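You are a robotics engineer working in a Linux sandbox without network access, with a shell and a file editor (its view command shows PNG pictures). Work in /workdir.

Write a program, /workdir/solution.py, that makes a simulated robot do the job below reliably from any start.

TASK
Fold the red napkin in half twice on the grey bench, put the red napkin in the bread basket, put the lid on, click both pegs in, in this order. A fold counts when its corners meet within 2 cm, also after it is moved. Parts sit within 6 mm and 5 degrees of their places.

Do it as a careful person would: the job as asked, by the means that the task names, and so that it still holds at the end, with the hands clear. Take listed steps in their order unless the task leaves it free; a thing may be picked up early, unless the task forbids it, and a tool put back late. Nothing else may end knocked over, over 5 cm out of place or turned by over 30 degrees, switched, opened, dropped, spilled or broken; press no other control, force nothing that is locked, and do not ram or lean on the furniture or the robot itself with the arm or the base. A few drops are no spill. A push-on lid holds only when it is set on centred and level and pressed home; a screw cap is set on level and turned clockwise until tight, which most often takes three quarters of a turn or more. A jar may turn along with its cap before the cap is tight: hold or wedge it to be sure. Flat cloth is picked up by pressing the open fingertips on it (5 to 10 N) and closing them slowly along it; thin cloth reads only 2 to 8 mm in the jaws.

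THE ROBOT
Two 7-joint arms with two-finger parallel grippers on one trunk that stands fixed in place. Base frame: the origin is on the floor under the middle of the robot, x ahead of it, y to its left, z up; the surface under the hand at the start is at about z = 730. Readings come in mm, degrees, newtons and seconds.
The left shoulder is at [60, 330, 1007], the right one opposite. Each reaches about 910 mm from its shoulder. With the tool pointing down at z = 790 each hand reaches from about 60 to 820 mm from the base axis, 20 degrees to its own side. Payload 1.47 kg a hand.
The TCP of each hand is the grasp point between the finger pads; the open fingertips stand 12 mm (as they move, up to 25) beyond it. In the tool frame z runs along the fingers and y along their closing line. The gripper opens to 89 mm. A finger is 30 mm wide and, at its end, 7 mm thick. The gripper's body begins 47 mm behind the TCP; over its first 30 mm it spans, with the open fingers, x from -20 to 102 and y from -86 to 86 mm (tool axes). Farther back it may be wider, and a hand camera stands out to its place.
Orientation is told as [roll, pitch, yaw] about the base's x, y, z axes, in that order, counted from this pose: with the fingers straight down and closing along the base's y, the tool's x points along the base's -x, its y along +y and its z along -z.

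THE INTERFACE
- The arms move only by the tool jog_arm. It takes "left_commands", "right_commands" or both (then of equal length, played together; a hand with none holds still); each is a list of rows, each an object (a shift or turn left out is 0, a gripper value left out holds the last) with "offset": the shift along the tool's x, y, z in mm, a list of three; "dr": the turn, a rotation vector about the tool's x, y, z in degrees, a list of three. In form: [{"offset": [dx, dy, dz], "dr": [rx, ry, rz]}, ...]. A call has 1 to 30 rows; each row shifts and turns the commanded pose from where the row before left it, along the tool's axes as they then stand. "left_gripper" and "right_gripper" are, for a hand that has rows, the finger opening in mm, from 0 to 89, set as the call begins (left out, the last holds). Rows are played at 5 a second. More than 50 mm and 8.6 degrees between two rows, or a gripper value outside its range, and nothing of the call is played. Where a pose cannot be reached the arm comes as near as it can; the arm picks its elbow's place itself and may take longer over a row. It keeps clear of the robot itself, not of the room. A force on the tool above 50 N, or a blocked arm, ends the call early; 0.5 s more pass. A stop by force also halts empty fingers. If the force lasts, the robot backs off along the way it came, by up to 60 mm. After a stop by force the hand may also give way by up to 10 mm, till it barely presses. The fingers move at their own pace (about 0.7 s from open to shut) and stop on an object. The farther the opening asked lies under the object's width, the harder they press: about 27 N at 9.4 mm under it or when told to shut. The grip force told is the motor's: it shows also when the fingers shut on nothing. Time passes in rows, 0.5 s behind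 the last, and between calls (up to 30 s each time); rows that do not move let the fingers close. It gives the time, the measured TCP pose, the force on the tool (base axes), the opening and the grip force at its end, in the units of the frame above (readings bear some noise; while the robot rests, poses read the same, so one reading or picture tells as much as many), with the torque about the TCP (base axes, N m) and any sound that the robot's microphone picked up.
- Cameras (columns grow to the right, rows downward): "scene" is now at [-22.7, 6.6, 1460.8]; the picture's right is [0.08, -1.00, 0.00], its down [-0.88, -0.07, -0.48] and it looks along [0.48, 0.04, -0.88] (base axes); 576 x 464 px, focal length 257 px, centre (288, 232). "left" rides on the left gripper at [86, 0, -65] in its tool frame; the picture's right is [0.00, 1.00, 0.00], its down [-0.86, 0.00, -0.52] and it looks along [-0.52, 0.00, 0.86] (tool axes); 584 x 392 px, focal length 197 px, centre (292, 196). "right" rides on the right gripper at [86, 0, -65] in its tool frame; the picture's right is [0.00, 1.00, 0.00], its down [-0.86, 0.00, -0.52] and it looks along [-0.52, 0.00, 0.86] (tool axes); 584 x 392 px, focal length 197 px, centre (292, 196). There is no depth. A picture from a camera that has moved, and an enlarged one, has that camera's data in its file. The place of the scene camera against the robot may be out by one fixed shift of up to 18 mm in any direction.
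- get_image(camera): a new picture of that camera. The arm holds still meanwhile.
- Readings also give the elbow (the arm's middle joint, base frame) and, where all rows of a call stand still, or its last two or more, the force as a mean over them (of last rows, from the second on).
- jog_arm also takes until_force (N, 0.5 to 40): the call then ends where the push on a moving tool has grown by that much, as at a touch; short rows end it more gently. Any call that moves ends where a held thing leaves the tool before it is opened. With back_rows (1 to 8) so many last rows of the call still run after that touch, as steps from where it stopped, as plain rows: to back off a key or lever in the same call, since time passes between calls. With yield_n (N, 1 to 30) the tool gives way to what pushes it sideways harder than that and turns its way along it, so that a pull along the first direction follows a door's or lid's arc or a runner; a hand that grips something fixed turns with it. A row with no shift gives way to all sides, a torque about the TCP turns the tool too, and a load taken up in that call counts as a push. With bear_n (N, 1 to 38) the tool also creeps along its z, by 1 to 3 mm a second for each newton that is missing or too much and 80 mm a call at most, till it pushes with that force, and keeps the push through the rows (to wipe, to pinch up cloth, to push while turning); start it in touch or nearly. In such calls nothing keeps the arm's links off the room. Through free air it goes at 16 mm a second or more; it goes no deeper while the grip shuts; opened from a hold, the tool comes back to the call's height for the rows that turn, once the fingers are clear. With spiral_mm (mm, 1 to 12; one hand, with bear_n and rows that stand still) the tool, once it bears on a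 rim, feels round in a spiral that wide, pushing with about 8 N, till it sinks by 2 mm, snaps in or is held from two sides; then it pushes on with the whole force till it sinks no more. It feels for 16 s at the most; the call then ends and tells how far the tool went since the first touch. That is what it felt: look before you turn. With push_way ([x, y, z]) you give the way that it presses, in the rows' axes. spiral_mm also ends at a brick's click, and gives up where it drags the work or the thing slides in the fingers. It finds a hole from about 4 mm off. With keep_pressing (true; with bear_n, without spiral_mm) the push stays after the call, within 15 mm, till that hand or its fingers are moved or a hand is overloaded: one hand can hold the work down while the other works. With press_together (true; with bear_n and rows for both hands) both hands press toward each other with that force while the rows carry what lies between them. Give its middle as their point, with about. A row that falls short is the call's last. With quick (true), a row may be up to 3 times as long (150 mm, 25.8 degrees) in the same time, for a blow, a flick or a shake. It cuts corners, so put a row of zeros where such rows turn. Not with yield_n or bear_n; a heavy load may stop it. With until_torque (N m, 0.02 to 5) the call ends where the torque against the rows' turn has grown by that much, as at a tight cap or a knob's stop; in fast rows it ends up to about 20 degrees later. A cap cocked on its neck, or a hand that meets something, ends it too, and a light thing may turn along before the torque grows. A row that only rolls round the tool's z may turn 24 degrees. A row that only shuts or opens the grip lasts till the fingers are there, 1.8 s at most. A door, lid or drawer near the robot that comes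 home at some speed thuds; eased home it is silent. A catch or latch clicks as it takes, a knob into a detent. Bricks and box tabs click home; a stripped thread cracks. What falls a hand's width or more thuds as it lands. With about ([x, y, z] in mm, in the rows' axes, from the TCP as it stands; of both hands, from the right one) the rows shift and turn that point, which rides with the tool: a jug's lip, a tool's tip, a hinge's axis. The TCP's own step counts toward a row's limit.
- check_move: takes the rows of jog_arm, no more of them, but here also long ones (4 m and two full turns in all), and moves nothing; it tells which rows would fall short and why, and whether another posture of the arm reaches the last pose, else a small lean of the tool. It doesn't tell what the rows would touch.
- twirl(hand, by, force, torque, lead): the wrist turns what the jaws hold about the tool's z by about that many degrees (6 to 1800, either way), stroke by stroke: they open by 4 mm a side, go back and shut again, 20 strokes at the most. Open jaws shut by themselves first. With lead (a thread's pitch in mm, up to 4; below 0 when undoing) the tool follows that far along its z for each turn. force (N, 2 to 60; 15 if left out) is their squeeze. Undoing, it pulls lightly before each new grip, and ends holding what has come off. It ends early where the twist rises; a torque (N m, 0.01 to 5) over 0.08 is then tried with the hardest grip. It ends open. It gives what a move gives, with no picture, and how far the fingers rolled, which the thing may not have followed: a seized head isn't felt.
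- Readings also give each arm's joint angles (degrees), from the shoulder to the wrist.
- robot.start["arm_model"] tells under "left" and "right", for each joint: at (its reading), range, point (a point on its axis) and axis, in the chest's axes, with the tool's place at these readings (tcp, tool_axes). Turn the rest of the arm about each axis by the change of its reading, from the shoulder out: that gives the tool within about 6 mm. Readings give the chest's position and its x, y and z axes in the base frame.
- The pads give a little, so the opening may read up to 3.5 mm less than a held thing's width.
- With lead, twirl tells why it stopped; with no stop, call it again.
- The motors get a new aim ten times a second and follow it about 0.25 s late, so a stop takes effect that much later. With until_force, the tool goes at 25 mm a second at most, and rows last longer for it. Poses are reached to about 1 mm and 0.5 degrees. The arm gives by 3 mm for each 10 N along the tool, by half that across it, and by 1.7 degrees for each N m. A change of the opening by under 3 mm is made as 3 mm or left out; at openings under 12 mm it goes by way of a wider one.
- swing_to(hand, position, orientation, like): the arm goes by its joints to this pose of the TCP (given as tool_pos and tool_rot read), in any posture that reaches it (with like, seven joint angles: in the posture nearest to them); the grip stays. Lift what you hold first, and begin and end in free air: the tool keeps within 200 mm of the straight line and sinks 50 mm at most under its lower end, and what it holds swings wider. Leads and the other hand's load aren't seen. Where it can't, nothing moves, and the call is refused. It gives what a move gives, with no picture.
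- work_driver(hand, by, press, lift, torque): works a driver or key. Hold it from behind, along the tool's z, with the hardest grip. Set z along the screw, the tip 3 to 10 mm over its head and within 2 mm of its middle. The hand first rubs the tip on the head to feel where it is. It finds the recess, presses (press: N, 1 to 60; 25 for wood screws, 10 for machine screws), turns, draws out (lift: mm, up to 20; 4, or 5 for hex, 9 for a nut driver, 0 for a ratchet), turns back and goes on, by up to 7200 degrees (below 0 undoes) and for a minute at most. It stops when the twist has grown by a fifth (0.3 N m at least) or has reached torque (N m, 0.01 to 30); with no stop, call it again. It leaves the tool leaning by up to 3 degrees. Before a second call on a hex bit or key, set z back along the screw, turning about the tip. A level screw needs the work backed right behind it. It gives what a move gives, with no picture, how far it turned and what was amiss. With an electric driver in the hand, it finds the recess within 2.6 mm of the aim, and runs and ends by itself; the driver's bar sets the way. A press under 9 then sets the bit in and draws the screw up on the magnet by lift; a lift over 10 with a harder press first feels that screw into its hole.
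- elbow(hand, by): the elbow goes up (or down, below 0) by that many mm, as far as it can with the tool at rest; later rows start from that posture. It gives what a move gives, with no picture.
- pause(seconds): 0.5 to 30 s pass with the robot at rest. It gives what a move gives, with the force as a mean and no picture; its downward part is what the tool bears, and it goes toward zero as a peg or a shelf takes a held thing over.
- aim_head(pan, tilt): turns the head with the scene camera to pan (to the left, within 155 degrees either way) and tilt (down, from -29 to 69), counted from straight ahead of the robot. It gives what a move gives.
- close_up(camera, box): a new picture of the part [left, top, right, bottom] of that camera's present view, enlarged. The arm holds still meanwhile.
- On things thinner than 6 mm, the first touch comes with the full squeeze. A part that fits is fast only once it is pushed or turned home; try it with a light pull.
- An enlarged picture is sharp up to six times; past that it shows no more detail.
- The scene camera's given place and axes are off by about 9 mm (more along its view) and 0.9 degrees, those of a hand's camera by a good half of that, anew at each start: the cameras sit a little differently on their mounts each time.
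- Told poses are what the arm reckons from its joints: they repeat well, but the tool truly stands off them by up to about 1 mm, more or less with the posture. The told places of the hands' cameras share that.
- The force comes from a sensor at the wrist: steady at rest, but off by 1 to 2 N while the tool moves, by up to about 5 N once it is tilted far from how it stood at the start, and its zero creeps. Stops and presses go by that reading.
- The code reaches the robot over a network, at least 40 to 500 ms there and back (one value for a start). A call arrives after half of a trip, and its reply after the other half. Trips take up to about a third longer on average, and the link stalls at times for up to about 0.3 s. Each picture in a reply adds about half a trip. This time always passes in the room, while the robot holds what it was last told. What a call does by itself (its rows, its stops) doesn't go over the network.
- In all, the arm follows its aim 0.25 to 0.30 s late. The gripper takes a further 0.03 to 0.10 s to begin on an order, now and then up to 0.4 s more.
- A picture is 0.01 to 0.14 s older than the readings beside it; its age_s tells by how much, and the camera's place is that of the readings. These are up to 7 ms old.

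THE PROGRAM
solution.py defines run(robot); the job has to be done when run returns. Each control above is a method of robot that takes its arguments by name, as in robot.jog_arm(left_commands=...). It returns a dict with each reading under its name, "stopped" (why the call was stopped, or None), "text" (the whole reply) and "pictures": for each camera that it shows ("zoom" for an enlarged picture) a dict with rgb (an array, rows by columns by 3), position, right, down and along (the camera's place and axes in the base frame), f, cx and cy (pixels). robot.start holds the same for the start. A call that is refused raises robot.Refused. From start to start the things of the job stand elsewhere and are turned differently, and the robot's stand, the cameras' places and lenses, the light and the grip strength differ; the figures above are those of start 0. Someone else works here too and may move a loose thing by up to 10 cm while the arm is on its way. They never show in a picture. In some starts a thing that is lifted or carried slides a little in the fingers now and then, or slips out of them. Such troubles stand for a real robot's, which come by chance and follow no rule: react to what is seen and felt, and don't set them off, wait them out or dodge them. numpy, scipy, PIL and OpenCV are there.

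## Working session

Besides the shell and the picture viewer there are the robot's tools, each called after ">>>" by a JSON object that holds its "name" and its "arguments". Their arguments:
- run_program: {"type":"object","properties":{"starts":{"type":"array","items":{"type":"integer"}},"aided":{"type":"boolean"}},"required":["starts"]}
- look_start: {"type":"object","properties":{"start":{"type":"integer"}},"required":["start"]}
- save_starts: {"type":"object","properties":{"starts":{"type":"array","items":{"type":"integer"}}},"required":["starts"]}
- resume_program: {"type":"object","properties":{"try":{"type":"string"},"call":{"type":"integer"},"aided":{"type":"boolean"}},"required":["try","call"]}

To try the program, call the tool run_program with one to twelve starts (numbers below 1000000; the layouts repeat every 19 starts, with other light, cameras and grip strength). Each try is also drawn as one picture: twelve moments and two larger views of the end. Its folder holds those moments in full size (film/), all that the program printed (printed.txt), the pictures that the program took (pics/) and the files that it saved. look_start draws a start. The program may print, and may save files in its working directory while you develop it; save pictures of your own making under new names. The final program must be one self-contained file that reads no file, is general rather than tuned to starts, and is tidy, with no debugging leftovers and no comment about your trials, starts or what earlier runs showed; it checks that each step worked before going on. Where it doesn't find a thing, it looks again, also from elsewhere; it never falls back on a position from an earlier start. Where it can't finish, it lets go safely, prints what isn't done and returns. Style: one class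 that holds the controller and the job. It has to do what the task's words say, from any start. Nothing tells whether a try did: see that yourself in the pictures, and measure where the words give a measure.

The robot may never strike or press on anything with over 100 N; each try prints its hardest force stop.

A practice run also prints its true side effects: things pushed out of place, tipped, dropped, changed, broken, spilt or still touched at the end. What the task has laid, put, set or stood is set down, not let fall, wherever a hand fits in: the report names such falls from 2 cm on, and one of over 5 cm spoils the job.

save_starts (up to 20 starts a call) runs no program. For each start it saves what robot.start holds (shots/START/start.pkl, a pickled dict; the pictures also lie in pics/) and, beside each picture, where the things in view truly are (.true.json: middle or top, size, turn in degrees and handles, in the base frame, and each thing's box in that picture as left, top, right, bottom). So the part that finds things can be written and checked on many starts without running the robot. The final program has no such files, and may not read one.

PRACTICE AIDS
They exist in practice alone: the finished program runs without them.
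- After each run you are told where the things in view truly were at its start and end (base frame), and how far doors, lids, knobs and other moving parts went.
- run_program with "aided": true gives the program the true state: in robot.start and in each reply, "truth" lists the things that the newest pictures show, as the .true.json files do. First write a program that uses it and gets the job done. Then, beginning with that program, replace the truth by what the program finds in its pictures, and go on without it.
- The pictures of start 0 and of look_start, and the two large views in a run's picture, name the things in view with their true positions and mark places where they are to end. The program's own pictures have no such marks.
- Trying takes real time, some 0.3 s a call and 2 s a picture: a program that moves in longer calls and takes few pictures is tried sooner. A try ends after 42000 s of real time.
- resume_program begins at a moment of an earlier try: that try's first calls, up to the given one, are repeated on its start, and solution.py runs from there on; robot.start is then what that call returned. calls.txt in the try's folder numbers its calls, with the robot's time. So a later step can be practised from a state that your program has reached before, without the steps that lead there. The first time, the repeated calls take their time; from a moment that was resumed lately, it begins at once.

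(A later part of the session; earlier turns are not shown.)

```bash
cd /workdir; cat src/d_control.py
```

```text
class Job:
    """The controller and the job. A step that goes wrong raises RuntimeError and is tried again."""

    def __init__(self, robot):
        self.robot = robot
        self.state = dict(robot.start)
        self.mount = {}
        self.wall = None
        self.lid = self.basket = self.rack = None
        self.pegs = []
        self.heap = self.lane = np.zeros((0, 2))
        self.zone = None
        self.snaps = 0
        self.chance = np.random.default_rng(0)

    # ------------------------------------------------------------ moving

    def pose(self, hand):
        axes = Rotation.from_euler('xyz', self.state[hand + '_tool_rot'], degrees=True).as_matrix() @ TOOL_DOWN
        tip = vec(*self.state[hand + '_tool_pos']) + TIP * axes[:, 2]
        yaw, lean = yaw_and_lean(axes)
        rolled = bearing(outward(hand, tip)) + 180 + SIDE[hand] * self.state[hand + '_joint angles'][6]
        return make_pose(tip, rolled + wrap(yaw - rolled), lean)

    def opening(self, hand):
        return self.state[hand + '_opening']

    def holding(self, hand):
        return self.opening(hand) > 1 and self.state[hand + '_finger_force'] > 10

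    def force(self, hand):
        return vec(*self.state[hand + '_ft_force'])

    def wall_overlap(self, pose, opening):
        """How far a hand would stand in the safety margin of the wall and its sill (below 0: clear)."""
        if self.wall is None:
            return 0.
        points = hull(pose, opening)
        limit = np.clip(.35 * (SILL_LOW - points[:, 2]) - SILL_OUT - 10, -SILL_OUT - 10, -5)
        return float(np.max(points[:, 0] - self.wall - limit))

    def aim(self, hand, tip, yaw, opening=0, uneven=40.):
        """A pose at tip that leans as little as reach and wall allow, and at most by uneven toward one finger."""
        pose, closing = make_pose(tip, wrist_yaw(hand, tip, yaw)[0]), heading(yaw + 90)
        for _ in range(60):
            if overreach(hand, pose) > 0:
                lean = pose.lean + outward(hand, tip)
            elif self.wall_overlap(pose, opening) > 0:
                lean = pose.lean + vec(1, 0, 0)
            else:
                break
            lean -= closing * (lean @ closing - np.clip(lean @ closing, -uneven, uneven))
            pose = make_pose(tip, pose.yaw, lean * min(1, 40 / max(norm(lean), 1)))
        return pose

    def strain(self, hand, pose, opening, but=()):
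        """What speaks against a pose: 0 if it is upright, in easy reach and clear of everything."""
        points = hull(pose, opening)
        low = points[points[:, 2] < BENCH_Z + 62]
        room = self.clearance(low, but).min() if len(low) else 99
        roll = wrist_yaw(hand, pose.tip, pose.yaw)[1]
        beyond = max(overreach(hand, pose), self.wall_overlap(pose, opening), BENCH_Z + 6 - points[8:, 2].min())
        return .5 * norm(pose.lean) + 6 * max(0, 6 - room) + max(0, roll - 150) + 100 * (roll > 170) + 100 * (beyond > 3)

    def hover(self, hand, pose, height, opening):
        """A pose over the given one, drawn toward the robot as far as reach and wall ask."""
        pose = shifted(pose, UP * height)
        while overreach(hand, pose) > 0:
            pose = shifted(pose, -3 * outward(hand, pose.tip))
        return shifted(pose, vec(-max(0, self.wall_overlap(pose, opening)), 0, 0))

    def jog(self, rows, grip=None, limit=False, **options):
        """Play rows for one or both hands. Gives the reason of a stop; one by overload counts as a fault, unless limit."""
        arguments = {hand + '_commands': hand_rows for hand, hand_rows in rows.items()}
        for hand in rows if grip is not None else ():
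            arguments[hand + '_gripper'] = float(grip[hand] if isinstance(grip, dict) else grip)
        self.state.update(self.robot.jog_arm(**arguments, **options))
        stopped = self.state['stopped'] or ''
        self.snaps += any(line.startswith('heard') and 'snap' in line for line in self.state['text'].splitlines())
        if not limit and ('blocked' in stopped or 'passed its limit' in stopped):
            raise RuntimeError(stopped)
        return stopped

    def hold(self, hands, rows=1, grip=None, **options):
        """Stand still, while the fingers move or the hands bear down."""
        return self.jog({hand: [{'offset': [0, 0, 0]}] * rows for hand in hands}, grip, **options)

    def track(self, start, end, count, opening):
        """So many steps from pose to pose; a hand that turns on the way gives way to the wall."""
        poses = [between(start, end, k / count) for k in range(count + 1)]
        if abs(end.yaw - start.yaw) < 10:
            return poses
        overlaps = [self.wall_overlap(pose, opening) for pose in poses]
        return [shifted(pose, vec(min(0, max(0, overlaps[0], overlaps[-1]) - overlap), 0, 0)) for pose, overlap in zip(poses, overlaps)]

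    def move(self, ways, step=45., grip=None, settle=0, **options):
        """Take one or both hands through their poses together. Gives the reason of a stop, if any."""
        ways = {hand: [self.pose(hand)] + (way if isinstance(way, list) else [way]) for hand, way in ways.items()}
        rows = {hand: [] for hand in ways}
        for leg in range(len(next(iter(ways.values()))) - 1):
            ends = {hand: way[leg:leg + 2] for hand, way in ways.items()}
            count = 1 + int(max(max(norm(b.tip - a.tip) / step, np.hypot(b.yaw - a.yaw, norm(b.lean - a.lean)) / 8)
                                for a, b in ends.values()))
            while True:
                tracks = {hand: self.track(a, b, count, self.opening(hand)) for hand, (a, b) in ends.items()}
                if all(norm(q.tip - p.tip) < 45.5 for poses in tracks.values() for p, q in zip(poses, poses[1:])):
                    break
                count += 1
            for hand, poses in tracks.items():
                for p, q in zip(poses, poses[1:]):
                    shift = q.tip - p.tip - TIP * (q.axes[:, 2] - p.axes[:, 2])
                    turn = Rotation.from_matrix(p.axes.T @ q.axes).as_rotvec()
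                    rows[hand].append({'offset': (p.axes.T @ shift).tolist(), 'dr': np.degrees(turn).tolist()})
        rows = {hand: hand_rows + [{'offset': [0, 0, 0]}] * settle for hand, hand_rows in rows.items()}
        for first in range(0, len(next(iter(rows.values()))), 30):
            stopped = self.jog({hand: hand_rows[first:first + 30] for hand, hand_rows in rows.items()}, grip, **options)
            if stopped:
                return stopped
        return ''

    def go(self, ways, step=45., grip=None, settle=0, within=8.):
        """Move, and make sure that the hands arrive."""
        goals = {hand: way[-1] if isinstance(way, list) else way for hand, way in ways.items()}
        for _ in range(3):
            stopped = self.move(ways, step, grip, settle)
            if not stopped and all(norm(self.pose(hand).tip - goal.tip) < within for hand, goal in goals.items()):
                return
            ways = self.remaining(ways) if stopped else goals
        raise RuntimeError('a hand does not get to its place')

    def remaining(self, ways):
        """What is left of the ways after a stop."""
        hand, way = next(iter(ways.items()))
        if not isinstance(way, list):
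            return ways
        tip = self.pose(hand).tip
        detours = [norm(tip - a.tip) + norm(b.tip - tip) - norm(b.tip - a.tip) for a, b in zip(way, way[1:])]
        passed = next((k + 1 for k, detour in enumerate(detours) if detour < 2), 0)
        return {hand: way[passed:] for hand, way in ways.items()}

    def route(self, hand, goal, opening, height=110.):
        """The way up from the bench, across, and down to a pose."""
        start = self.pose(hand)
        return [self.hover(hand, pose, max(0, BENCH_Z + height - pose.tip[2]), opening) for pose in (start, goal)] + [goal]

    def travel(self, goals, grip=None, height=110., settle=0):
        """Bring hands to their poses over the things on the bench."""
        widest = {hand: max(self.opening(hand), (grip[hand] if isinstance(grip, dict) else grip) or 0) for hand in goals}
        self.go({hand: self.route(hand, goal, widest[hand], height) for hand, goal in goals.items()}, grip=grip, settle=settle)

    def rest_pose(self, hand):
        return make_pose((400, SIDE[hand] * 440, 1010), 180 + SIDE[hand] * 90)

    def rest(self, *hands):
        """Bring hands out of the way, each to its own side."""
        goals = {hand: self.rest_pose(hand) for hand in hands}
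        goals = {hand: goal for hand, goal in goals.items() if norm(self.pose(hand).tip - goal.tip) > 20}
        if goals:
            self.travel(goals)

    def make_room(self, hand, point):
        """Send the other hand away if it stands near where this one is to work."""
        other = HANDS[hand == 'left']
        if SIDE[hand] * (min(point[1], self.pose(hand).tip[1], key=lambda y: SIDE[hand] * y) - self.pose(other).tip[1]) < 330:
            self.rest(other)

    def straighten(self, hand):
        """Give an arm its plain elbow-up posture, high over the bench."""
        now = self.pose(hand)
        place = vec(380, SIDE[hand] * 330, 1080)
        self.go({hand: [make_pose((min(now.tip[0], 450), now.tip[1], max(now.tip[2], 1000)), now.yaw, now.lean),
                        make_pose(place, now.yaw)]}, within=40.)
        self.state.update(self.robot.swing_to(hand=hand, position=(place + UP * TIP).tolist(),
                                              orientation=[0, 0, 180 + SIDE[hand] * 20], like=[5, -10, 0, 120, 0, 70, 0]))

    # ------------------------------------------------------------ looking

    def picture(self, hand, centre=None, half=None):
        """A picture by a hand's camera; with centre and half, enlarged to that part of the bench."""
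        if centre is None:
            return make_view(self.robot.get_image(camera=hand)['pictures'][hand], self.mount[hand])
        pose, lens = self.pose(hand), self.lens[hand]
        camera = SimpleNamespace(place=pose.tip + pose.axes @ CAMERA_PLACE, axes=pose.axes @ CAMERA_AXES, f=lens.f, centre=lens.centre)
        uv = project(camera, [centre + half * heading(a) for a in range(0, 360, 30)])
        size = vec(*lens.rgb.shape[1::-1])
        low, high = np.clip(uv.min(0), 0, size), np.clip(uv.max(0), 0, size)
        span = size * np.clip(((high - low) / size).max(), 1 / 6, 1)
        low = np.clip((low + high - span) / 2, 0, size - span)
        reply = self.robot.close_up(camera=hand, box=[int(round(v)) for v in (*low, *(low + span))])
        return make_view(reply['pictures']['zoom'], self.mount[hand])

    def viewpoint(self, hand, centre, distance, yaw=None, pitch=13.):
        """A pose that has the camera so far over centre, or as near to that as is safe."""
        yaw = 180 + SIDE[hand] * 90 if yaw is None else yaw
        for back in range(0, 200, 8):
            lean = vec(.15 * min(back, 110), 0, 0) - heading(yaw) * pitch
            tip = centre + vec(-back, 0, distance) - tool_axes(yaw, lean) @ CAMERA_PLACE
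            pose = make_pose(tip, wrist_yaw(hand, tip, yaw)[0], lean)
            if max(overreach(hand, pose), self.wall_overlap(pose, 89)) <= 0:
                break
        return self.hover(hand, pose, 0, 89)

    def look(self, hand, centre, half, distance, yaw=None, pitch=13., grip=None):
        goal = self.viewpoint(hand, centre, distance, yaw, pitch)
        self.make_room(hand, goal.tip)
        self.travel({hand: goal}, grip, settle=2)
        return self.picture(hand, centre, half)

    def calibrate(self):
        """Find how each hand camera truly sits, from the open fingers in its picture."""
        self.lens = {hand: make_view(self.robot.get_image(camera=hand)['pictures'][hand]) for hand in HANDS}
        if min(self.opening(hand) for hand in HANDS) < 88:
            self.hold(HANDS, 4, grip=89)
        for hand in HANDS:
            (u, v), f, fits = self.lens[hand].centre, self.lens[hand].f, []
            for _ in range(5):
                box = [int(u - .57 * f), int(v - .03 * f), int(u + .57 * f), int(v + .73 * f)]
                fits.append(fit_mount(make_view(self.robot.close_up(camera=hand, box=box)['pictures']['zoom']), self.opening(hand)))
                if fits[-1][1] < .3:
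                    break
                self.go({hand: shifted(self.pose(hand), vec(-25, SIDE[hand] * 40, 10))}, settle=2)
            mount, miss = min(fits, key=lambda fit: fit[1])
            self.mount[hand] = mount if miss < .5 else np.zeros(6)

    def bench_grid(self, step=2.):
        return make_grid((self.wall - BENCH_DEPTH / 2, 0), (BENCH_DEPTH / 2 - 4, BENCH_HALF + 120), step)

    def survey(self, shift=0.):
        """Map the bench from high above: wall, lid, basket, rack, pegs and napkin."""
        high = lambda hand, y: make_pose((440 + shift, y + shift, 1130), 180 + SIDE[hand] * 90)
        self.travel({'left': high('left', 540), 'right': high('right', -480)}, settle=2)
        views = [self.picture(hand) for hand in HANDS]
        self.travel({'left': high('left', 130)}, settle=2)
        views.append(self.picture('left'))
        self.wall = find_wall(views) or self.wall
        if self.wall is None:
            raise RuntimeError('the far edge of the bench is not seen')
        grid = self.bench_grid()
        sightings = [(view, weave) for view in views for weave in find_weave(view, grid)]
        sightings.sort(key=lambda pair: (not pair[1].whole, norm(at(pair[0].place) - pair[1].centre)))
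        found = {}
        for view, weave in sightings:
            if all(norm(weave.centre - other.centre) > 150 for other in found.values()):
                found.setdefault('lid' if has_knob(view, weave.centre) else 'basket', weave)
        if len(found) < 2:
            raise RuntimeError('the lid or the basket is not seen')
        self.lid = SimpleNamespace(**vars(found['lid']), half=129., level=TAB_TOP, hole=LID_HOLE)
        self.basket = SimpleNamespace(**vars(found['basket']), half=123., level=BLOCK_TOP, hole=BASKET_HOLE)
        racks = [(view, rack) for view in views for rack in find_racks(view, grid)
                 if min(weave_distance(rack.centre, thing) for thing in (self.lid, self.basket)) > 10]
        if racks:
            self.rack = min(racks, key=lambda pair: norm(at(pair[0].place) - pair[1].centre))[1]
        self.pegs = []
        for view in views:
            self.note_pegs(view, grid, forget=False)
        self.heap = max((find_napkin(view, grid) for view in views), key=len)

    def note_pegs(self, view, grid, forget=True):
        """Enter the pegs that a picture shows in the map, and strike out those that it shows to be gone."""
        found = [peg for peg in find_pegs(view, grid) if self.wall - BENCH_DEPTH < peg.centre[0] < self.wall]
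        if forget:
            shown = ndimage.binary_erosion(top_view(view, grid)[1], iterations=int(12 / grid.step)).astype(float)
            self.pegs = [peg for peg in self.pegs if not sample(grid, shown, [peg.centre], 0)[0]]
        for peg in found:
            twins = [other for other in self.pegs if norm(other.centre - peg.centre) < 18]
            if peg.whole or not twins:
                self.pegs = [other for other in self.pegs if all(other is not twin for twin in twins)] + [peg]
        return found

    def locate(self, hand, thing):
        """Measure the lid or the basket by its two holes."""
        for shift in ((0, 0, 0), (30, 0, 0), (-30, 30, 0)):
            view = self.look(hand, at(thing.centre + shift, thing.level), 195, 390)
            pair = find_hole_pair(view, thing.centre, thing.level, thing.hole)
            if pair:
                vars(thing).update(vars(pair))
                return view
            weaves = find_weave(self.picture(hand), make_grid(thing.centre, 300, 2.))
            if weaves:
                thing.centre = min((weave.centre for weave in weaves), key=lambda centre: norm(centre - thing.centre))
        raise RuntimeError('the holes of the lid or the basket are not seen')

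    def clearance(self, points, but=()):
        """The distance of points from the things on the bench."""
        distances = [weave_distance(points, thing) for thing in (self.lid, self.basket) if all(thing is not b for b in but)]
        distances += [box_distance(points, peg.centre, bearing(peg.way), (PEG_LENGTH / 2, PEG_RADIUS), 5)
                      for peg in self.pegs if all(peg is not b for b in but)]
        if self.rack:
            distances.append(box_distance(points, self.rack.centre, self.rack.yaw, (46, 17)))
        return np.min(distances, 0)

    def free_spot(self, hands, room, cost, but=(), edge=None, back=110.):
        """The cheapest place within easy reach that has so much room around it, or None."""
        xy = self.bench_grid(5.).xy.reshape(-1, 2)
        fits = (self.clearance(xy, but) > room) & (xy[:, 0] > self.wall - BENCH_DEPTH + (edge or room))
        fits &= (xy[:, 0] < self.wall - back) & (abs(xy[:, 1]) < BENCH_HALF - (edge or room) * .6)
        for hand in hands:
            fits &= abs(np.linalg.norm(xy - SHOULDER[hand][:2], axis=1) - 450) < 225
        for taken in (self.heap, self.lane):
            if len(taken):
                fits[fits] = spatial.cKDTree(taken).query(xy[fits])[0] > room
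        return at(xy[fits][np.argmin(cost(xy[fits]))]) if fits.any() else None
```

```bash
cd /workdir; cat src/f_cloth.py; cat dev/k2.py dev/debug.py
```

```text
    # ------------------------------------------------------------ room for the napkin

    def plan_zone(self):
        """Choose the middle of the square on which the napkin is spread, between the basket and the lid."""
        xy, near = self.bench_grid(4.).xy.reshape(-1, 2), self.wall - BENCH_DEPTH
        right = xy[weave_distance(xy, self.basket) < 0, 1].max()
        left = xy[weave_distance(xy, self.lid) < 0, 1].min()
        x, y = min(near + 245, 600), max(right + 188, min(0, left - 230))
        if self.rack and self.rack.centre[1] - 48 < y + 178:
            x = min(x, self.rack.centre[0] - 198)
        self.zone = at((max(x, near + 178), y))
        self.lane = xy[(abs(xy[:, 1] - y) < 205) & (xy[:, 0] < self.zone[0] + 240)][::7]

    def view_napkin(self):
        """Map the napkin from above, wherever it lies."""
        centre = at(self.heap.mean(0)) if len(self.heap) else self.zone
        for _ in range(3):
            hand = 'left' if centre[1] > -70 else 'right'
            other = HANDS[hand == 'left']
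            self.travel({hand: self.viewpoint(hand, centre, 480), other: self.rest_pose(other)}, settle=2)
            view, grid = self.picture(hand, centre, 245), make_grid(centre, (290, 250), 1.2)
            napkin = map_napkin(view, grid)
            if napkin and napkin.whole:
                self.heap = grid.xy[napkin.mask][::40]
                self.note_pegs(view, grid)
                return napkin
            points = find_napkin(self.picture(hand), self.bench_grid())
            if not len(points):
                break
            centre = at((points.min(0) + points.max(0)) / 2)
        raise RuntimeError('the napkin is not seen')

    def clear_zone(self, napkin):
        """Move one thing that is in the napkin's way, if there is any. Gives whether there was."""
        if weave_distance(self.lane, self.lid).min() < 0:
            spot = self.free_spot(['left'], 168, lambda xy: np.linalg.norm(xy - self.lid.centre[:2], axis=1), [self.lid], 135, 170)
            if spot is not None:
                self.carry_lid('left', spot)
                return True
        room = lambda peg, points: np.linalg.norm(points - peg.centre[:2], axis=1).min()
        pegs = [peg for peg in self.pegs if room(peg, self.lane) < 35 or room(peg, self.heap) < 50]
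        if not pegs:
            return False
        peg = max(pegs, key=lambda peg: room(peg, self.heap))
        if room(peg, self.heap) < 32:
            self.uncover(napkin, peg)
            return True
        hand = 'left' if norm((peg.centre - SHOULDER['left'])[:2]) < 690 or peg.centre[1] > 0 else 'right'
        peg = self.examine(hand, peg)
        if not peg.whole:
            self.lay_peg(hand, peg)
            return True
        spot = self.free_spot([hand], 48, lambda xy: np.linalg.norm(xy - peg.centre[:2], axis=1), [peg], 80, 150)
        if spot is None:
            raise RuntimeError('there is no room for a peg')
        self.move_peg(hand, peg, spot)
        return True

    def uncover(self, napkin, peg):
        """Lift the napkin off a peg that it touches."""
        away = unit(napkin.centre - at(peg.centre))
        inner = self.heap[np.linalg.norm(self.heap - peg.centre[:2], axis=1) > 55]
        place = at(inner[np.argmin(np.linalg.norm(inner - (peg.centre + 45 * away)[:2], axis=1))])
        hand = 'left' if place[1] > -20 else 'right'
        pose = min((self.cloth_pose(hand, place, bearing(away) + turn) for turn in (0, 180)), key=lambda pose: self.strain(hand, pose, 50))
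        self.make_room(hand, place)
        self.pinch({hand: pose}, 50, 8)
        self.go({hand: [shifted(pose, UP * 60 + 25 * away), shifted(pose, UP * 60 + 85 * away), shifted(pose, UP * 25 + 95 * away)]}, step=25.)
        self.let_go(hand, 60, 90.)

    # ------------------------------------------------------------ holding cloth

    def cloth_pose(self, hand, place, yaw, gap=NAPKIN):
        """A pose with both fingertips level; a hand that has the other one near leans away from it."""
        pose = self.aim(hand, place, yaw, 50, uneven=2.)
        more = max(0, np.clip(.25 * (185 - gap), 0, 20) - pose.lean @ heading(yaw)) * (gap < 185)
        return make_pose(place, pose.yaw, pose.lean + more * heading(yaw))

    def pinch(self, poses, opening, force):
        """Press the open fingertips on the napkin and close them along it."""
        low = {hand: shifted(pose, UP * (2 + pose.tip[2] - fingertips(pose, opening)[:, 2].min())) for hand, pose in poses.items()}
        self.travel({hand: shifted(pose, UP * 22) for hand, pose in low.items()}, grip=opening, height=95.)
        self.move(low, step=6., until_force=force)
        for _ in range(5):
            self.hold(poses, 2, bear_n=force)
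            if all(self.force(hand)[2] > force / 2 for hand in poses):
                break
        self.hold(poses, 1, grip=0, bear_n=force)
        self.move({hand: shifted(self.pose(hand), UP * 12) for hand in poses})
        if not all(.6 < self.opening(hand) < 17 for hand in poses):
            raise RuntimeError('the napkin was not caught')

    def unpinch(self, hands, opening):
        """Open the fingers step by step with a light push, which spreads the pinched ridge out again."""
        self.hold(hands, 1, grip=20)
        for wider in np.linspace(20, opening, 4)[1:]:
            self.hold(hands, 2, bear_n=5)
            self.move({hand: shifted(self.pose(hand), -UP * (1.5 + tip_rise(wider) - tip_rise(self.opening(hand)))) for hand in hands}, grip=wider)
        self.go({hand: shifted(self.pose(hand), UP * 45) for hand in hands}, within=15.)

    def pair_poses(self, x, height, gap):
        """Both hands side by side over the zone, closing along x."""
        poses = {}
        for hand in HANDS:
            place, yaw = at((x, self.zone[1] + SIDE[hand] * gap / 2), height), 180 + SIDE[hand] * 90
            pose = self.aim(hand, place, yaw, 60)
            poses[hand] = pose if norm(pose.lean) else self.cloth_pose(hand, place, yaw, gap)
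        return poses

    def both(self, stations, **options):
        """Take both hands through pairs of poses."""
        self.go({hand: [station[hand] for station in stations] for hand in HANDS}, within=25., **options)

    # ------------------------------------------------------------ spreading the napkin

    def choose_holds(self, napkin, doubt):
        """The best pair of places to lift the napkin by, and the hands' poses there. Doubt adds chance to the choice."""
        choices = []
        for pair in sorted(find_holds(napkin), key=lambda pair: -pair.merit)[:25]:
            merit = pair.merit + doubt * self.chance.random()
            for holds in (pair.holds, pair.holds[::-1]):
                line = holds[0].place - holds[1].place
                turn, poses = wrap(bearing(line) - 90), {}
                if abs(turn) > 100:
                    continue
                cost = .25 * max(0, abs(turn) - 55)
                for hand, hold in zip(HANDS, holds):
                    square = 180 + SIDE[hand] * 90 + turn
                    wanted, middle = square + wrap(bearing(hold.way) - square), bearing(outward(hand, hold.place)) + 180
                    askew = np.clip(norm(line) - 110, 15, 65)
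                    yaw = np.clip(np.clip(wanted, square - askew, square + askew), middle - 148, middle + 148)
                    poses[hand] = self.cloth_pose(hand, hold.place, yaw, norm(line))
                    cost += .15 * abs(yaw - wanted) + self.strain(hand, shifted(poses[hand], UP * 3), pair.opening)
                    cost += 100 * (hold.place[0] < self.wall - BENCH_DEPTH + 15)
                choices.append((merit - cost, pair, poses))
        if not choices:
            raise RuntimeError('the napkin shows no places to lift it by')
        return max(choices, key=lambda choice: choice[0])[1:]

    def spread(self, napkin, doubt):
        """Lift the napkin with both hands, draw it taut and lay it out with a long drag."""
        pair, poses = self.choose_holds(napkin, doubt)
        middle, line = (poses['left'].tip + poses['right'].tip) / 2, poses['left'].tip - poses['right'].tip
        gap, turn = norm(line), wrap(bearing(line) - 90)
        way = -1 if (napkin.centre - middle) @ heading(turn) > 0 else 1
        length = NAPKIN - pair.depth if pair.corners else 375.
        end = self.zone[0] + way * (NAPKIN / 2 - pair.depth if pair.corners else 170)
        end = max(end, self.wall - BENCH_DEPTH + 45)
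        start, top = end - way * (length + 30), length - pair.opening / 2 + 22
        self.pinch(poses, pair.opening, 8)
        held, lifted = {hand: self.pose(hand) for hand in HANDS}, self.pair_poses(start, top, gap)
        stations = [{hand: shifted(held[hand], UP * 50) for hand in HANDS}]
        for share in (.25, .5, .75):
            stations.append({hand: between(stations[0][hand], lifted[hand], share) for hand in HANDS})
            apart = stations[-1]['left'].tip - stations[-1]['right'].tip
            for hand in HANDS:
                stations[-1][hand].tip += SIDE[hand] * (gap * unit(apart) - apart) / 2
        self.both(stations + [lifted], step=35.)
        if gap < NAPKIN - 50 and all(self.opening(hand) > .6 for hand in HANDS):
            self.move(self.pair_poses(start, top, NAPKIN - 38), step=10., until_force=3.5)
            gap = min(norm(self.pose('left').tip - self.pose('right').tip) - 3, NAPKIN - 44)
        else:
            self.hold(HANDS, 4)
        self.heap = self.zone[None, :2]
        path = [(start, top), (start + way * (top - 45), 45)]
        if pair.corners:
            self.both([self.pair_poses(x, height, gap) for x, height in path + [(end + way * 18, 34), (end, 5)]], step=32.)
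            self.unpinch(HANDS, pair.opening + 8)
        else:
            self.both([self.pair_poses(x, height, gap) for x, height in path + [(end, 14)]], step=35.)
            self.hold(HANDS, 1, grip=60)
            self.both([self.pair_poses(end + way * 15, 70, gap)])

    # ------------------------------------------------------------ folding

    def fold_once(self, middles):
        """Lift the spread napkin by its middle line, and lay both halves down together."""
        poses = {hand: self.cloth_pose(hand, hold.place + 20 * hold.way, bearing(hold.way)) for hand, hold in middles.items()}
        gap, x = norm(poses['left'].tip - poses['right'].tip), self.zone[0]
        self.pinch(poses, 70, 8)
        self.both([{hand: shifted(pose, UP * 110) for hand, pose in poses.items()}, self.pair_poses(x - 60, 180, gap),
                   self.pair_poses(x - 150, 175, gap)], step=25., settle=2)
        self.both([self.pair_poses(x + ahead, height, gap) for ahead, height in ((-145, 155), (-85, 125), (5, 45), (45, 35), (70, 14))], step=25.)
        self.hold(HANDS, 1, grip=44)
        self.both([self.pair_poses(x + 90, 25, gap), self.pair_poses(x + 95, 80, gap)])
        self.heap = self.zone[None, :2]

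    def fold_again(self, napkin):
        """Lift the folded napkin by its middle, turn it, and drag it out low so that all four layers lie straight."""
        centre, (ahead, _), sizes = bounding_box(napkin)
        pose = self.cloth_pose('right', centre + (80 - sizes[0] / 2) * ahead, bearing(ahead) + 180)
        self.make_room('right', centre)
        self.pinch({'right': pose}, 85, 10)
        over = lambda ahead, height: self.aim('right', at(self.zone + vec(ahead, -30, 0), height), 90)
        self.go({'right': [shifted(pose, UP * 175), over(-170, 180)]}, step=25., settle=2)
        self.go({'right': [over(-160, 150), over(-70, 55), over(60, 45), over(85, 14)]}, step=25.)
        self.hold(['right'], 1, grip=44)
        self.go({'right': [over(100, 25), over(105, 80)]})
        self.heap = self.zone[None, :2]

    def put_napkin(self, napkin):
        """Lift the twice folded napkin by a ridge through all its layers and lay it in the basket."""
        centre, (ahead, left), sizes = bounding_box(napkin)
        pose = self.cloth_pose('right', centre + (100 - sizes[0] / 2) * ahead + 18 * left, bearing(left))
        self.make_room('right', centre)
        self.pinch({'right': pose}, 85, 12)
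        aim = lambda way, along, height: self.aim('right', at(self.basket.centre + along * way + 18 * across(way), 4 + height), bearing(across(way)), 85, 2.)
        way = min((heading(self.basket.yaw + turn) for turn in range(0, 360, 90)), key=lambda way: abs(wrap(bearing(way) - 30)))
        self.go({'right': [shifted(pose, UP * 145), aim(way, -65, 140), aim(way, -65, 75)]}, step=25., settle=1)
        self.go({'right': [aim(way, -10, 50), aim(way, 45, 36), aim(way, 38, 22), aim(way, 18, 8)]}, step=18.)
        self.unpinch(['right'], 85)
        self.heap = self.basket.centre[None, :2]
def recover(job):
    for h in HANDS:
        if job.opening(h) < 30:
            p = job.pose(h)
            if job.opening(h) > .6: job.move({h: shifted(p, -UP * (p.tip[2] - BENCH_Z - 20))})
            job.hold([h], 1, grip=60)
    job.rest(*HANDS)
def main(job):
    job.calibrate()
    for h in HANDS: job.straighten(h)
    job.survey(); job.locate('right', job.basket); job.locate('left', job.lid); mid = None; job.plan_zone(); log('RES zone', job.zone, job.wall, job.rack, len(job.pegs))
    passes = 0
    for n in range(14):
        try:
            nap = job.view_napkin(); keep(job, 'p%d' % passes); mark(job, 'n%d' % n)
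            if job.clear_zone(nap): log('RES cleared'); continue
            mid = find_middle_line(nap)
            if mid or passes >= 5: break
            passes += 1; job.spread(nap, 0 if passes < 4 else 20)
        except RuntimeError as e:
            log('RES RETRY', e); recover(job)
    if not mid: return
    log('RES mid', mid)
    job.fold_once(mid); nap = job.view_napkin(); keep(job, 'half'); mark(job, 'half')
    job.fold_again(nap); nap = job.view_napkin(); keep(job, 'quarter'); mark(job, 'quarter')
    job.put_napkin(nap); job.look('right', at(job.basket.centre, 10), 170, 390); keep(job, 'in'); mark(job, 'in')


import os, builtins, time, pickle, traceback, glob
_log = open('log.txt', 'a', buffering=1)
np.set_printoptions(suppress=True, linewidth=200, precision=1)
def log(*a): builtins.print(*a, file=_log)
class Proxy:
    def __init__(s, robot): s.r = robot; s.start = robot.start; s.Refused = robot.Refused; s.n = 0; s.t = 0; s.truth = robot.start.get('truth'); s.job = None
    def __getattr__(s, name):
        f = getattr(s.r, name)
        def call(**kw):
            import sys
            fr = sys._getframe(1); names = []
            while fr and len(names) < 7:
                if fr.f_code.co_name not in ('jog', 'move', 'go', 'run', 'attempt', '_pic', '_ch', 'both', 'main', '<module>', '<dictcomp>', '<listcomp>', '<lambda>') and fr.f_code.co_filename.endswith('solution.py'): names.append(fr.f_code.co_name)
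                fr = fr.f_back
            t = time.time(); o = f(**kw); s.n += 1; s.t = o.get('time_s', s.t)
            if o.get('truth'): s.truth = o['truth']
            txt = f"#{s.n} {s.t:.1f} r{time.time()-t:.1f} {'/'.join(names[::-1][-4:])} {name[:4]} " + ' '.join(f'{k}={v if not isinstance(v, list) or "commands" not in k else len(v)}'.replace('_commands', '').replace('_gripper', 'G') for k, v in kw.items())
            for h in HANDS:
                if h + '_commands' in kw or kw.get('hand') == h:
                    R = Rotation.from_euler('xyz', o[h + '_tool_rot'], degrees=True).as_matrix() @ TOOL_DOWN; y, l = yaw_and_lean(R)
                    txt += f"\n      {h[0]} {np.array(o[h+'_tool_pos'])+TIP*R[:,2]} y{y:.0f} l{l[:2].round()} F{o[h+'_ft_force']} o{o[h+'_opening']}/{o[h+'_finger_force']:.0f} J{np.round(o[h+'_joint angles']).astype(int).tolist()}"
            if name not in ('close_up', 'get_image'):
                for l in o['text'].split('\n'):
                    if l and not l.startswith(('time_s', 'left_', 'right_', 'chest', 'head', 'left joints allow', 'right joints allow')): txt += '\n      > ' + l[:260]
            else:
                s.last = o
            log(txt)
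            return o
        return call
def mark(job, tag):
    d = {k: v for k, v in vars(job).items() if k not in ('robot', 'state', '_view')}
    pickle.dump(d, open(f'state_{tag}.pkl', 'wb')); log('MARK', tag, 'call', job.robot.n, 't', job.robot.t)
def restore(job, path):
    vars(job).update(pickle.load(open(path, 'rb')))
    if 'left_tool_pos' not in job.state: job.state.update(job.robot.pause(seconds=.5))
def start_no(): return int(os.getcwd().split('start')[-1].split('_')[0])
def truth(job, name):
    return [t for t in job.robot.truth or [] if t['name'] == name and 'centre' in t]
def run(robot):
    job = Job(Proxy(robot))
    try: main(job)
    except Exception as e:
        log(traceback.format_exc()); builtins.print('ERR', str(e)[:80])

_looks = []
def keep(job, tag, view=None, **more):
    """save the newest picture with truth"""
    view = view or job._view; t = [t for t in job.robot.truth or [] if t['name'] == 'red napkin']; t = t[0] if t else None
    v = SimpleNamespace(**vars(view)); v.rgb = cv2.imencode('.png', view.rgb[:, :, ::-1])[1]
    _looks.append(dict(tag=tag, view=v, truth=t, call=job.robot.n, t=job.robot.t, zone=job.zone, **more)); pickle.dump(_looks, open('looks.pkl', 'wb'))
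    if t:
        Q = np.array(t['own_corners']); d = lambda a, b: int(norm(Q[a] - Q[b]))
        log('RES', tag, 'call', job.robot.n, 't', round(job.robot.t), 'sides', d(0, 1), d(1, 2), d(2, 3), d(3, 0), 'diag', d(0, 2), d(1, 3), 'open', t['lies_open'], 'top', t['top_z'] - 730)
    else: log('RES', tag, 'call', job.robot.n, 't', round(job.robot.t))
_picture = Job.picture
def _pic(job, *a, **k):
    job._view = _picture(job, *a, **k); return job._view
Job.picture = _pic
_choose = Job.choose_holds
def _ch(job, *a):
    pair, poses = _choose(job, *a); log('RES holds', round(pair.merit), pair.depth, pair.corners, [(p.tip[:2].round(), round(p.yaw), p.lean[:2].round()) for p in poses.values()])
    if _looks: _looks[-1]['spots'] = list(poses.values()); pickle.dump(_looks, open('looks.pkl', 'wb'))
    return pair, poses
Job.choose_holds = _ch
```

```bash
cd /workdir; cat src/e_rigid.py; cat src/b_things.py
```

```text
    # ------------------------------------------------------------ the lid

    def set_down(self, hand, pose, early=14., late=5., force=4.):
        """Lower what a hand holds till it touches, about at pose. Gives how far over pose that was."""
        self.travel({hand: shifted(pose, UP * early)}, height=early + pose.tip[2] - BENCH_Z)
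        self.move({hand: shifted(pose, -UP * late)}, step=4., until_force=force)
        return self.pose(hand).tip[2] - pose.tip[2]

    def let_go(self, hand, opening, rise=60.):
        """Open a little and rise."""
        self.hold([hand], 1, grip=opening)
        pose = self.pose(hand)
        self.go({hand: [shifted(pose, -25 * pose.axes[:, 2]), self.hover(hand, pose, rise, opening)]}, step=25.)

    def carry_lid(self, hand, centre, yaw=None, level=0.):
        """Take the lid by its knob and set it down at centre, with its holes along yaw, so high over the bench."""
        lid = self.lid
        self.locate(hand, lid)
        yaw = lid.yaw if yaw is None else yaw
        options = [(wrist_yaw(hand, lid.centre, lid.yaw + 90 + a), wrist_yaw(hand, centre, yaw + 90 + b))
                   for a in (0, 180) for b in (0, 180)]
        (pick_yaw, _), (put_yaw, _) = min(options, key=lambda o: max(o[0][1], o[1][1], 110) + .3 * abs(o[0][0] - o[1][0]))
        pick = self.aim(hand, at(lid.centre, KNOB_GRIP), pick_yaw, 50)
        self.travel({hand: shifted(pick, UP * 75)}, grip=50, settle=1)
        pair = find_hole_pair(self.picture(hand), lid.centre, TAB_TOP, LID_HOLE)
        if not pair or norm(pair.centre - lid.centre) > 8:
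            raise RuntimeError('the lid is no longer where it was')
        pick = shifted(pick, pair.centre - lid.centre)
        self.go({hand: shifted(pick, UP * 22)})
        if self.move({hand: pick}, step=6., until_force=8):
            raise RuntimeError('the fingers landed on the knob')
        self.hold([hand], 1, grip=0)
        if not 12 < self.opening(hand) < 36:
            raise RuntimeError('the knob was missed')
        held = self.pose(hand)
        put = make_pose(at(centre, held.tip[2] - BENCH_Z + level), put_yaw, spin(UP * (put_yaw - pick_yaw)) @ held.lean)
        self.make_room(hand, centre)
        high = KNOB_GRIP + 75
        self.go({hand: shifted(held, UP * 75)}, step=20.)
        self.go({hand: make_pose(at(centre, high), put.yaw, put.lean)}, step=30.)
        if self.opening(hand) < 12:
            raise RuntimeError('the lid slipped out')
        lid.centre, lid.yaw = at(centre), yaw
        early = self.set_down(hand, put, early=26.)
        self.let_go(hand, 50)
        return early

    # ------------------------------------------------------------ the pegs

    def examine(self, hand, peg):
        """Look at a peg from close above. Gives the peg as it lies now."""
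        centre = peg.centre
        for _ in range(3):
            found = self.note_pegs(self.look(hand, centre, 60, 200, pitch=0., grip=40), make_grid(centre, 60, .5))
            if found and min(norm(peg.centre - centre) for peg in found) < 30:
                return min(found, key=lambda peg: norm(peg.centre - centre))
            found = found or self.note_pegs(self.look(hand, centre, 190, 380), make_grid(centre, 190, 1.2))
            if not found:
                break
            centre = min((peg.centre for peg in found), key=lambda place: norm(place - centre))
        raise RuntimeError('a peg is no longer where it was')

    def peg_grips(self, hand, peg, by_pin=False):
        """Ways to take a lying peg as (cost, pose, opening), best first: across its head, or else by its ends."""
        kinds = [(offset, askew, 38 + abs(askew) / 4, abs(offset + 11) + abs(askew) / 2)
                 for offset in (-19, -11, -3, 3) for askew in (0, -12, 12)]
        kinds += [(0, 90 + askew, 58, 25 + abs(askew)) for askew in (0, -6, 6)]
        kinds = [(offset, turn + flip, opening, cost) for offset, turn, opening, cost in kinds for flip in (0, 180)]
        grips = []
        for offset, turn, opening, cost in [(PIN_GRIP, 180, 26, 0)] if by_pin else kinds:
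            yaw = bearing(peg.way) + turn
            tip = at(peg.centre + offset * peg.way, 5)
            pitch = self.aim(hand, tip, yaw, opening, uneven=7.).lean @ heading(yaw)
            pose = self.aim(hand, tip + .18 * pitch * heading(yaw), yaw, opening, uneven=7.)
            sink = min(fingertips(pose, width)[:, 2].min() for width in (opening, opening - 14)) - BENCH_Z - 1.5
            pose = shifted(pose, -UP * sink)
            cost += self.strain(hand, pose, opening, [peg]) + .03 * wrist_yaw(hand, pose.tip, yaw)[1]
            grips.append((cost + by_pin * 2 * norm(pose.lean), pose, opening))
        return sorted(grips, key=lambda grip: grip[0])

    def take_peg(self, hand, peg, pose, opening):
        """Close a hand on a lying peg. Gives the pose at which it was taken."""
        self.make_room(hand, pose.tip)
        self.travel({hand: shifted(pose, -pose.axes[:, 2] * 28)}, grip=opening, height=80.)
        if self.move({hand: pose}, step=6., until_force=8) and self.pose(hand).tip[2] > pose.tip[2] + 4:
            raise RuntimeError('the fingers landed on something beside the peg')
        self.hold([hand], 1, grip=40 if opening > 50 else 0)
        if not self.holding(hand):
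            raise RuntimeError('the peg was missed')
        self.pegs = [other for other in self.pegs if other is not peg]
        return self.pose(hand)

    def move_peg(self, hand, peg, spot):
        """Bring a peg to spot, its pin away from the robot; one that lies by the wall is only drawn off it."""
        _, pose, opening = self.peg_grips(hand, peg)[0]
        held = self.take_peg(hand, peg, pose, opening)
        if opening > 50:
            spot, rotation = peg.centre - vec(85, 0, 0), np.eye(3)
            self.go({hand: shifted(held, vec(-85, 0, 1.5))}, step=12.)
        else:
            middle = bearing(outward(hand, spot)) + 180
            turns = [wrap(way - bearing(peg.way)) + lap for way in (0, 45, -45, 90) for lap in (-360, 0, 360)]
            turn = next((turn for turn in turns if abs(held.yaw + turn - middle) < 140), middle - held.yaw)
            rotation = spin(UP * turn)
            put = make_pose(at(spot, PEG_RADIUS) + rotation @ (held.tip - peg.centre), held.yaw + turn, rotation @ held.lean)
            self.make_room(hand, spot)
            self.travel({hand: shifted(put, UP * 10)}, height=self.headroom(held.tip, spot))
            if not self.holding(hand):
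                raise RuntimeError('the peg slipped out')
            self.move({hand: shifted(put, -UP * 1.5)}, step=4., until_force=3)
        self.let_go(hand, opening)
        self.pegs.append(SimpleNamespace(centre=at(spot, PEG_RADIUS), way=rotation @ peg.way, whole=True))
        return self.pegs[-1]

    def lay_peg(self, hand, peg):
        """Lay down a peg that stands on its head."""
        way = unit(at((self.wall - BENCH_DEPTH / 2, 0)) - at(peg.centre))
        pose = self.aim(hand, at(peg.centre, 8), bearing(way), 44)
        held = self.take_peg(hand, peg, pose, 44)
        tilted = make_pose(at(peg.centre + 40 * way, 22), held.yaw, -way * 45)
        self.go({hand: [shifted(held, UP * 25), shifted(tilted, UP * 12)]}, step=20.)
        self.move({hand: shifted(tilted, -UP * 12)}, step=4., until_force=3)
        self.let_go(hand, 44)

    def headroom(self, start, end):
        """How high fingertips have to pass between two places."""
        points = np.linspace(start, end, 30)
        return 105. if min(weave_distance(points, thing).min() for thing in (self.lid, self.basket)) < 70 else 38.

    def fetch_peg(self):
        """Take a loose peg by its pin with the left hand."""
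        if not self.pegs:
            raise RuntimeError('no loose peg is seen')
        peg = min(self.pegs, key=lambda peg: self.peg_grips('left', peg, by_pin=True)[0][0])
        for _ in range(5):
            hand = 'left' if peg.centre[1] > -100 else 'right'
            peg = self.examine(hand, peg)
            if not peg.whole:
                self.lay_peg(hand, peg)
                continue
            cost, pose, opening = self.peg_grips('left', peg, by_pin=True)[0]
            if hand == 'left' and cost < 12:
                return self.take_peg(hand, peg, pose, opening)
            near = (peg.centre[:2] + 2 * vec(self.wall - 320, 130)) / 3
            spot = self.free_spot({hand, 'left'}, 70, lambda xy: np.linalg.norm(xy - near, axis=1), [peg], edge=130, back=200)
            peg = self.move_peg(hand, peg, spot)
        raise RuntimeError('the peg does not lie so that its pin can be taken')

    def hand_over(self, insert, seat):
        """Pass the peg, held by its pin, to the right hand, so that it hangs upright at the pose insert."""
        head_way = unit((0, -1, 1))
        place = vec(min(self.wall - 300, 540), max(self.basket.centre[1] + 380, 40), BENCH_Z + 75)
        give = make_pose(place, 270, (0, -45, 0))
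        top = place - give.axes[:, 2] * (PEG_RADIUS - 1.5) + head_way * (PIN_GRIP + PEG_LENGTH / 2)
        frame = tool_axes(180, (0, 45, 0)) @ tool_axes(insert.yaw).T
        take = make_pose(top + frame @ (insert.tip - seat), *yaw_and_lean(frame @ insert.axes))
        take.yaw = wrist_yaw('right', take.tip, take.yaw)[0]
        self.travel({'left': give, 'right': shifted(take, head_way * 60)}, grip={'left': 0, 'right': 40}, height=75.)
        if not self.holding('left'):
            raise RuntimeError('the peg slipped out')
        self.go({'left': give, 'right': shifted(take, head_way * 22)}, settle=1)
        if self.move({'right': take}, step=6., until_force=6):
            raise RuntimeError('the right hand met the peg end on')
        self.hold(['right'], 1, grip=0)
        if not 14 < self.opening('right') < 25:
            raise RuntimeError('the right hand missed the peg')
        self.hold(['left'], 1, grip=40)
        self.go({'left': shifted(give, -give.axes[:, 2] * 60)}, step=20., settle=1)

    def hole_pose(self, hole, outside, height, opening):
        """The right hand's pose so far outside and over the top of a seated peg, closing along the lid's rim."""
        out = unit(at(hole) - self.basket.centre)
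        poses = [self.aim('right', at(hole, PEG_TOP + height) + outside * out, bearing(way), opening) for way in (out, -out)]
        return min(poses, key=lambda pose: self.strain('right', pose, opening, [self.basket, self.lid]))

    def stand_peg(self, index):
        """Stand a peg in one of the holes, through the lid's tab."""
        if not self.holding('right'):
            self.fetch_peg()
            hole = self.basket.holes[index]
            self.hand_over(self.hole_pose(hole, 3, -HEAD_GRIP, 40), at(hole, PEG_TOP))
        hole, sightings = self.basket.holes[index], []
        middle = bearing(outward('right', hole)) + 180
        for yaw in sorted((middle - 90, middle + 90), key=lambda yaw: abs(yaw - self.pose('right').yaw)):
            sightings += find_holes(self.look('right', hole, 35, 200, yaw, 0.), hole, BLOCK_TOP, BASKET_HOLE, 25)[:1]
        if len(sightings) < 2 or norm(sightings[0][1] - sightings[1][1]) > 8:
            raise RuntimeError('the hole for the peg is not seen')
        self.basket.holes[index] = (sightings[0][1] + sightings[1][1]) / 2
        insert = self.hole_pose(self.basket.holes[index], 3, -HEAD_GRIP, 40)
        self.travel({'right': shifted(insert, UP * 30)}, height=110., settle=1)
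        if not self.holding('right'):
            raise RuntimeError('the peg slipped out')
        self.move({'right': shifted(insert, UP * 2)}, step=4., until_force=10)
        if self.pose('right').tip[2] - insert.tip[2] > 11:
            self.hold(['right'], 3, bear_n=10, spiral_mm=4)
        pose = self.pose('right')
        if pose.tip[2] - insert.tip[2] > 11:
            self.go({'right': shifted(pose, UP * 30)}, step=15.)
            raise RuntimeError('the peg does not enter its hole')
        self.basket.holes[index] += (pose.tip - insert.tip) * vec(1, 1, 0)
        self.let_go('right', 40, 38.)

    def press_peg(self, index):
        """Click a standing peg home with closed fingers.

        A slow push would tip the basket, so the pushes are short, each a little deeper than the last.
        """
        pose = self.hole_pose(self.basket.holes[index], 0, 0, 0)
        inward = -outward('right', pose.tip)
        self.hold(['right'], 1, grip=0)
        self.travel({'right': shifted(pose, UP * 18)}, height=PEG_TOP + 24, settle=1)
        for depth in (14, 21, 25, 29, 33, 37, 37, 0):
            if not self.move({'right': shifted(pose, -UP * 4)}, step=3., until_force=2):
                break
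            top = self.pose('right')
            if top.tip[2] - pose.tip[2] < (4 if self.snaps > index else 1.5):
                self.go({'right': self.hover('right', pose, 50, 0)})
                return
            if depth:
                self.move({'right': shifted(top, 2 * inward - 2.5 * UP)}, settle=1)
                top = self.pose('right')
                self.move({'right': [shifted(top, depth * (BEND * inward - UP)), shifted(top, 2.5 * UP - 2 * inward),
                                     shifted(top, 12 * UP - 2 * inward)]}, limit=True)
        raise RuntimeError('the peg does not click in')

    def peg_stands(self, index):
        """Whether a peg's head shows over one of the holes."""
        top = at(self.basket.holes[index], PEG_TOP + 4)
        grid = make_grid(top, 40, .7)
        head = colours(*top_view(self.look('right', top, 50, 200, pitch=0.), grid, PEG_TOP + 4)).peg
        return head[np.linalg.norm(grid.xy - top[:2], axis=-1) < 12].mean() > .35

    def click_peg(self, index, again):
        if not (again and not self.holding('right') and self.peg_stands(index)):
            self.stand_peg(index)
        self.press_peg(index)


# ---------------------------------------------------------------- finding the rigid things

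def colours(image, seen):
    """Masks of the job's materials on a map, judged against the grey of the bench."""
    smooth = cv2.GaussianBlur(image, (0, 0), .8)
    pixels = smooth[seen] if seen.any() else smooth.reshape(-1, 3)
    grey = pixels[(np.ptp(pixels, axis=1) < .25 * pixels.max(1)) & (pixels.max(1) > 35)]
    tint = np.median(grey / grey.mean(1, keepdims=True), 0) if len(grey) > 200 else np.ones(3)
    r, g, b = np.moveaxis(smooth / tint, -1, 0)
    strength, hue = (r - b) / (r + g + b + 15), (g - b) / np.maximum(r - b, 1)
    return SimpleNamespace(
        strength=strength, hue=hue, red=r, redness=(r - g) / (r + g + 10),
        napkin=seen & (strength > .09) & (hue < .16),
        peg=seen & (strength > .2) & (hue > .17) & (hue < .33),
        wood=seen & (strength > .09) & (hue > .29) & (hue < .49),
        straw=seen & (strength > .055) & (hue >= .49))


def find_wall(views):
    """The x at which the bench ends at the brighter wall."""
    grid = make_grid((880, 0), (240, 560), 2.)
    rises = []
    for view in views:
        image, seen = top_view(view, grid)
        light = np.log(image.mean(2) + 10)
        light[~seen] = np.nan
        rise = light[3:] - light[:-3]
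        rises.append(np.where(np.isfinite(rise).sum(1) > 60, np.nanmedian(np.c_[rise, np.zeros(len(rise))], 1), 0))
    rise = np.mean(rises, 0)
    if rise.max() < .08:
        return None
    first = int(np.argmax(rise > min(.6 * rise.max(), .15)))
    return float(grid.origin[0] + grid.step * (first + rise[first:first + 4].argmax() + 1.5))


def find_weave(view, grid):
    """Middle and turn (by quarters) of the big woven squares that a picture shows."""
    image, seen = top_view(view, grid, 35.)
    straw = ndimage.gaussian_filter(colours(image, seen).straw.astype(float), 5 / grid.step) > .3
    found = []
    for blob in blobs(morph(ndimage.binary_fill_holes(straw), cv2.MORPH_OPEN, 30 / grid.step)):
        if blob.sum() * grid.step ** 2 > 170 ** 2:
            middle, sides, turn = cv2.minAreaRect(grid.xy[blob].astype(np.float32))
            found.append(SimpleNamespace(centre=at(middle), yaw=turn, whole=min(sides) > 225))
    return found


def find_holes(view, near, height, radius, reach):
    """Round holes in wood within reach of a point, at a known height, as (score, point), best first."""
    grid = make_grid(near, reach, .7)
    image, seen = top_view(view, grid, height)
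    look = colours(image, seen)
    wood = morph(look.wood, cv2.MORPH_OPEN, 2).astype(np.float32)
    span = np.arange(-int((radius + 6) / grid.step), int((radius + 6) / grid.step) + 1) * grid.step
    distance = np.hypot(*np.meshgrid(span, span))

    def ring(values, inner, outer):
        weight = np.clip(np.minimum(distance - inner, outer - distance) / grid.step + .5, 0, 1)
        return cv2.filter2D(values.astype(np.float32), -1, (weight / weight.sum()).astype(np.float32))

    red = np.log(look.red + 8)
    step = ring(red, radius, radius + 1.8) - ring(red, radius - 1.8, radius)
    score = ndimage.gaussian_filter(step, .7) * (ring(wood, radius + 1.5, radius + 5) > .55)
    peaks = np.argwhere((score == ndimage.maximum_filter(score, 21)) & (score > .1))
    found = []
    for i, j in peaks:
        patch = np.maximum(score[max(i - 2, 0):i + 3, max(j - 2, 0):j + 3] - .75 * score[i, j], 0)
        middle = vec(max(i - 2, 0), max(j - 2, 0)) + ndimage.center_of_mass(patch)
        found.append((float(score[i, j]), at(grid.origin + middle * grid.step, height)))
    return sorted(found, key=lambda hole: -hole[0])


def find_hole_pair(view, near, height, radius):
    """Middle and turn of the two peg holes of the lid or the basket."""
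    holes = find_holes(view, near, height, radius, HOLE_OUT + 60)[:8]
    pairs = [(min(s, t), p, q) for k, (s, p) in enumerate(holes) for t, q in holes[:k]
             if abs(norm(p - q) - 2 * HOLE_OUT) < 4.5 and norm((p + q)[:2] / 2 - near[:2]) < 70]
    if not pairs:
        return None
    _, p, q = max(pairs, key=lambda pair: pair[0])
    return SimpleNamespace(centre=at((p + q) / 2), yaw=bearing(p - q), holes=[p, q])


def has_knob(view, centre):
    """Whether the woven square at centre is the lid."""
    grid = make_grid(centre, 130, 1.5)
    wood = colours(*top_view(view, grid, KNOB_TOP)).wood & (np.linalg.norm(grid.xy - centre[:2], axis=-1) < 60)
    return morph(wood, cv2.MORPH_OPEN, 7 / grid.step).any()


def find_racks(view, grid):
    """Middle and turn of whatever looks like the pale wooden peg rack."""
    look = colours(*top_view(view, grid, RACK_TOP))
    straw = ndimage.binary_fill_holes(look.straw & (look.strength > .08))
    racks = []
    for blob in blobs(morph(straw, cv2.MORPH_OPEN, 6 / grid.step)):
        middle, (length, width), turn = cv2.minAreaRect(grid.xy[blob].astype(np.float32))
        if 75 < max(length, width) < 125 and 20 < min(length, width) < 55:
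            racks.append(SimpleNamespace(centre=at(middle), yaw=turn + 90 * (width > length)))
    return racks


def find_napkin(view, grid):
    """Points of the napkin, wherever it lies."""
    red = morph(colours(*top_view(view, grid, 10.)).napkin, cv2.MORPH_CLOSE, 6 / grid.step)
    parts = blobs(morph(red, cv2.MORPH_OPEN, 5 / grid.step))
    return grid.xy[parts[0]][::5] if parts else np.zeros((0, 2))


def find_pegs(view, grid):
    """The lying pegs on a map: middle, way from head to pin, and whether all of the peg shows."""
    look = colours(*top_view(view, grid, PEG_RADIUS))
    rim = (look.strength > .13) & (look.hue > .15) & (look.hue < .36)
    pegs = []
    for head in blobs(morph(look.peg, cv2.MORPH_OPEN, 4 / grid.step)):
        if not 130 < head.sum() * grid.step ** 2 < 1300:
            continue
        middle = grid.xy[head].mean(0)
        labels, _ = ndimage.label(head | (rim & (np.linalg.norm(grid.xy - middle, axis=-1) < 40)))
        points = grid.xy[labels == labels[head][0]]
        way = np.linalg.eigh(np.cov(points.T))[1][:, 1]
        along = (points - points.mean(0)) @ way
        way, along = (way, along) if np.mean(along ** 3) > 0 else (-way, -along)
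        low, high = np.percentile(along, [.5, 99.8])
        whole = abs(high - low - PEG_LENGTH) < 7
        centre = points.mean(0) + way * (low + high) / 2 if whole else middle
        pegs.append(SimpleNamespace(centre=at(centre, PEG_RADIUS), way=vec(*way, 0), whole=whole))
    return pegs
```

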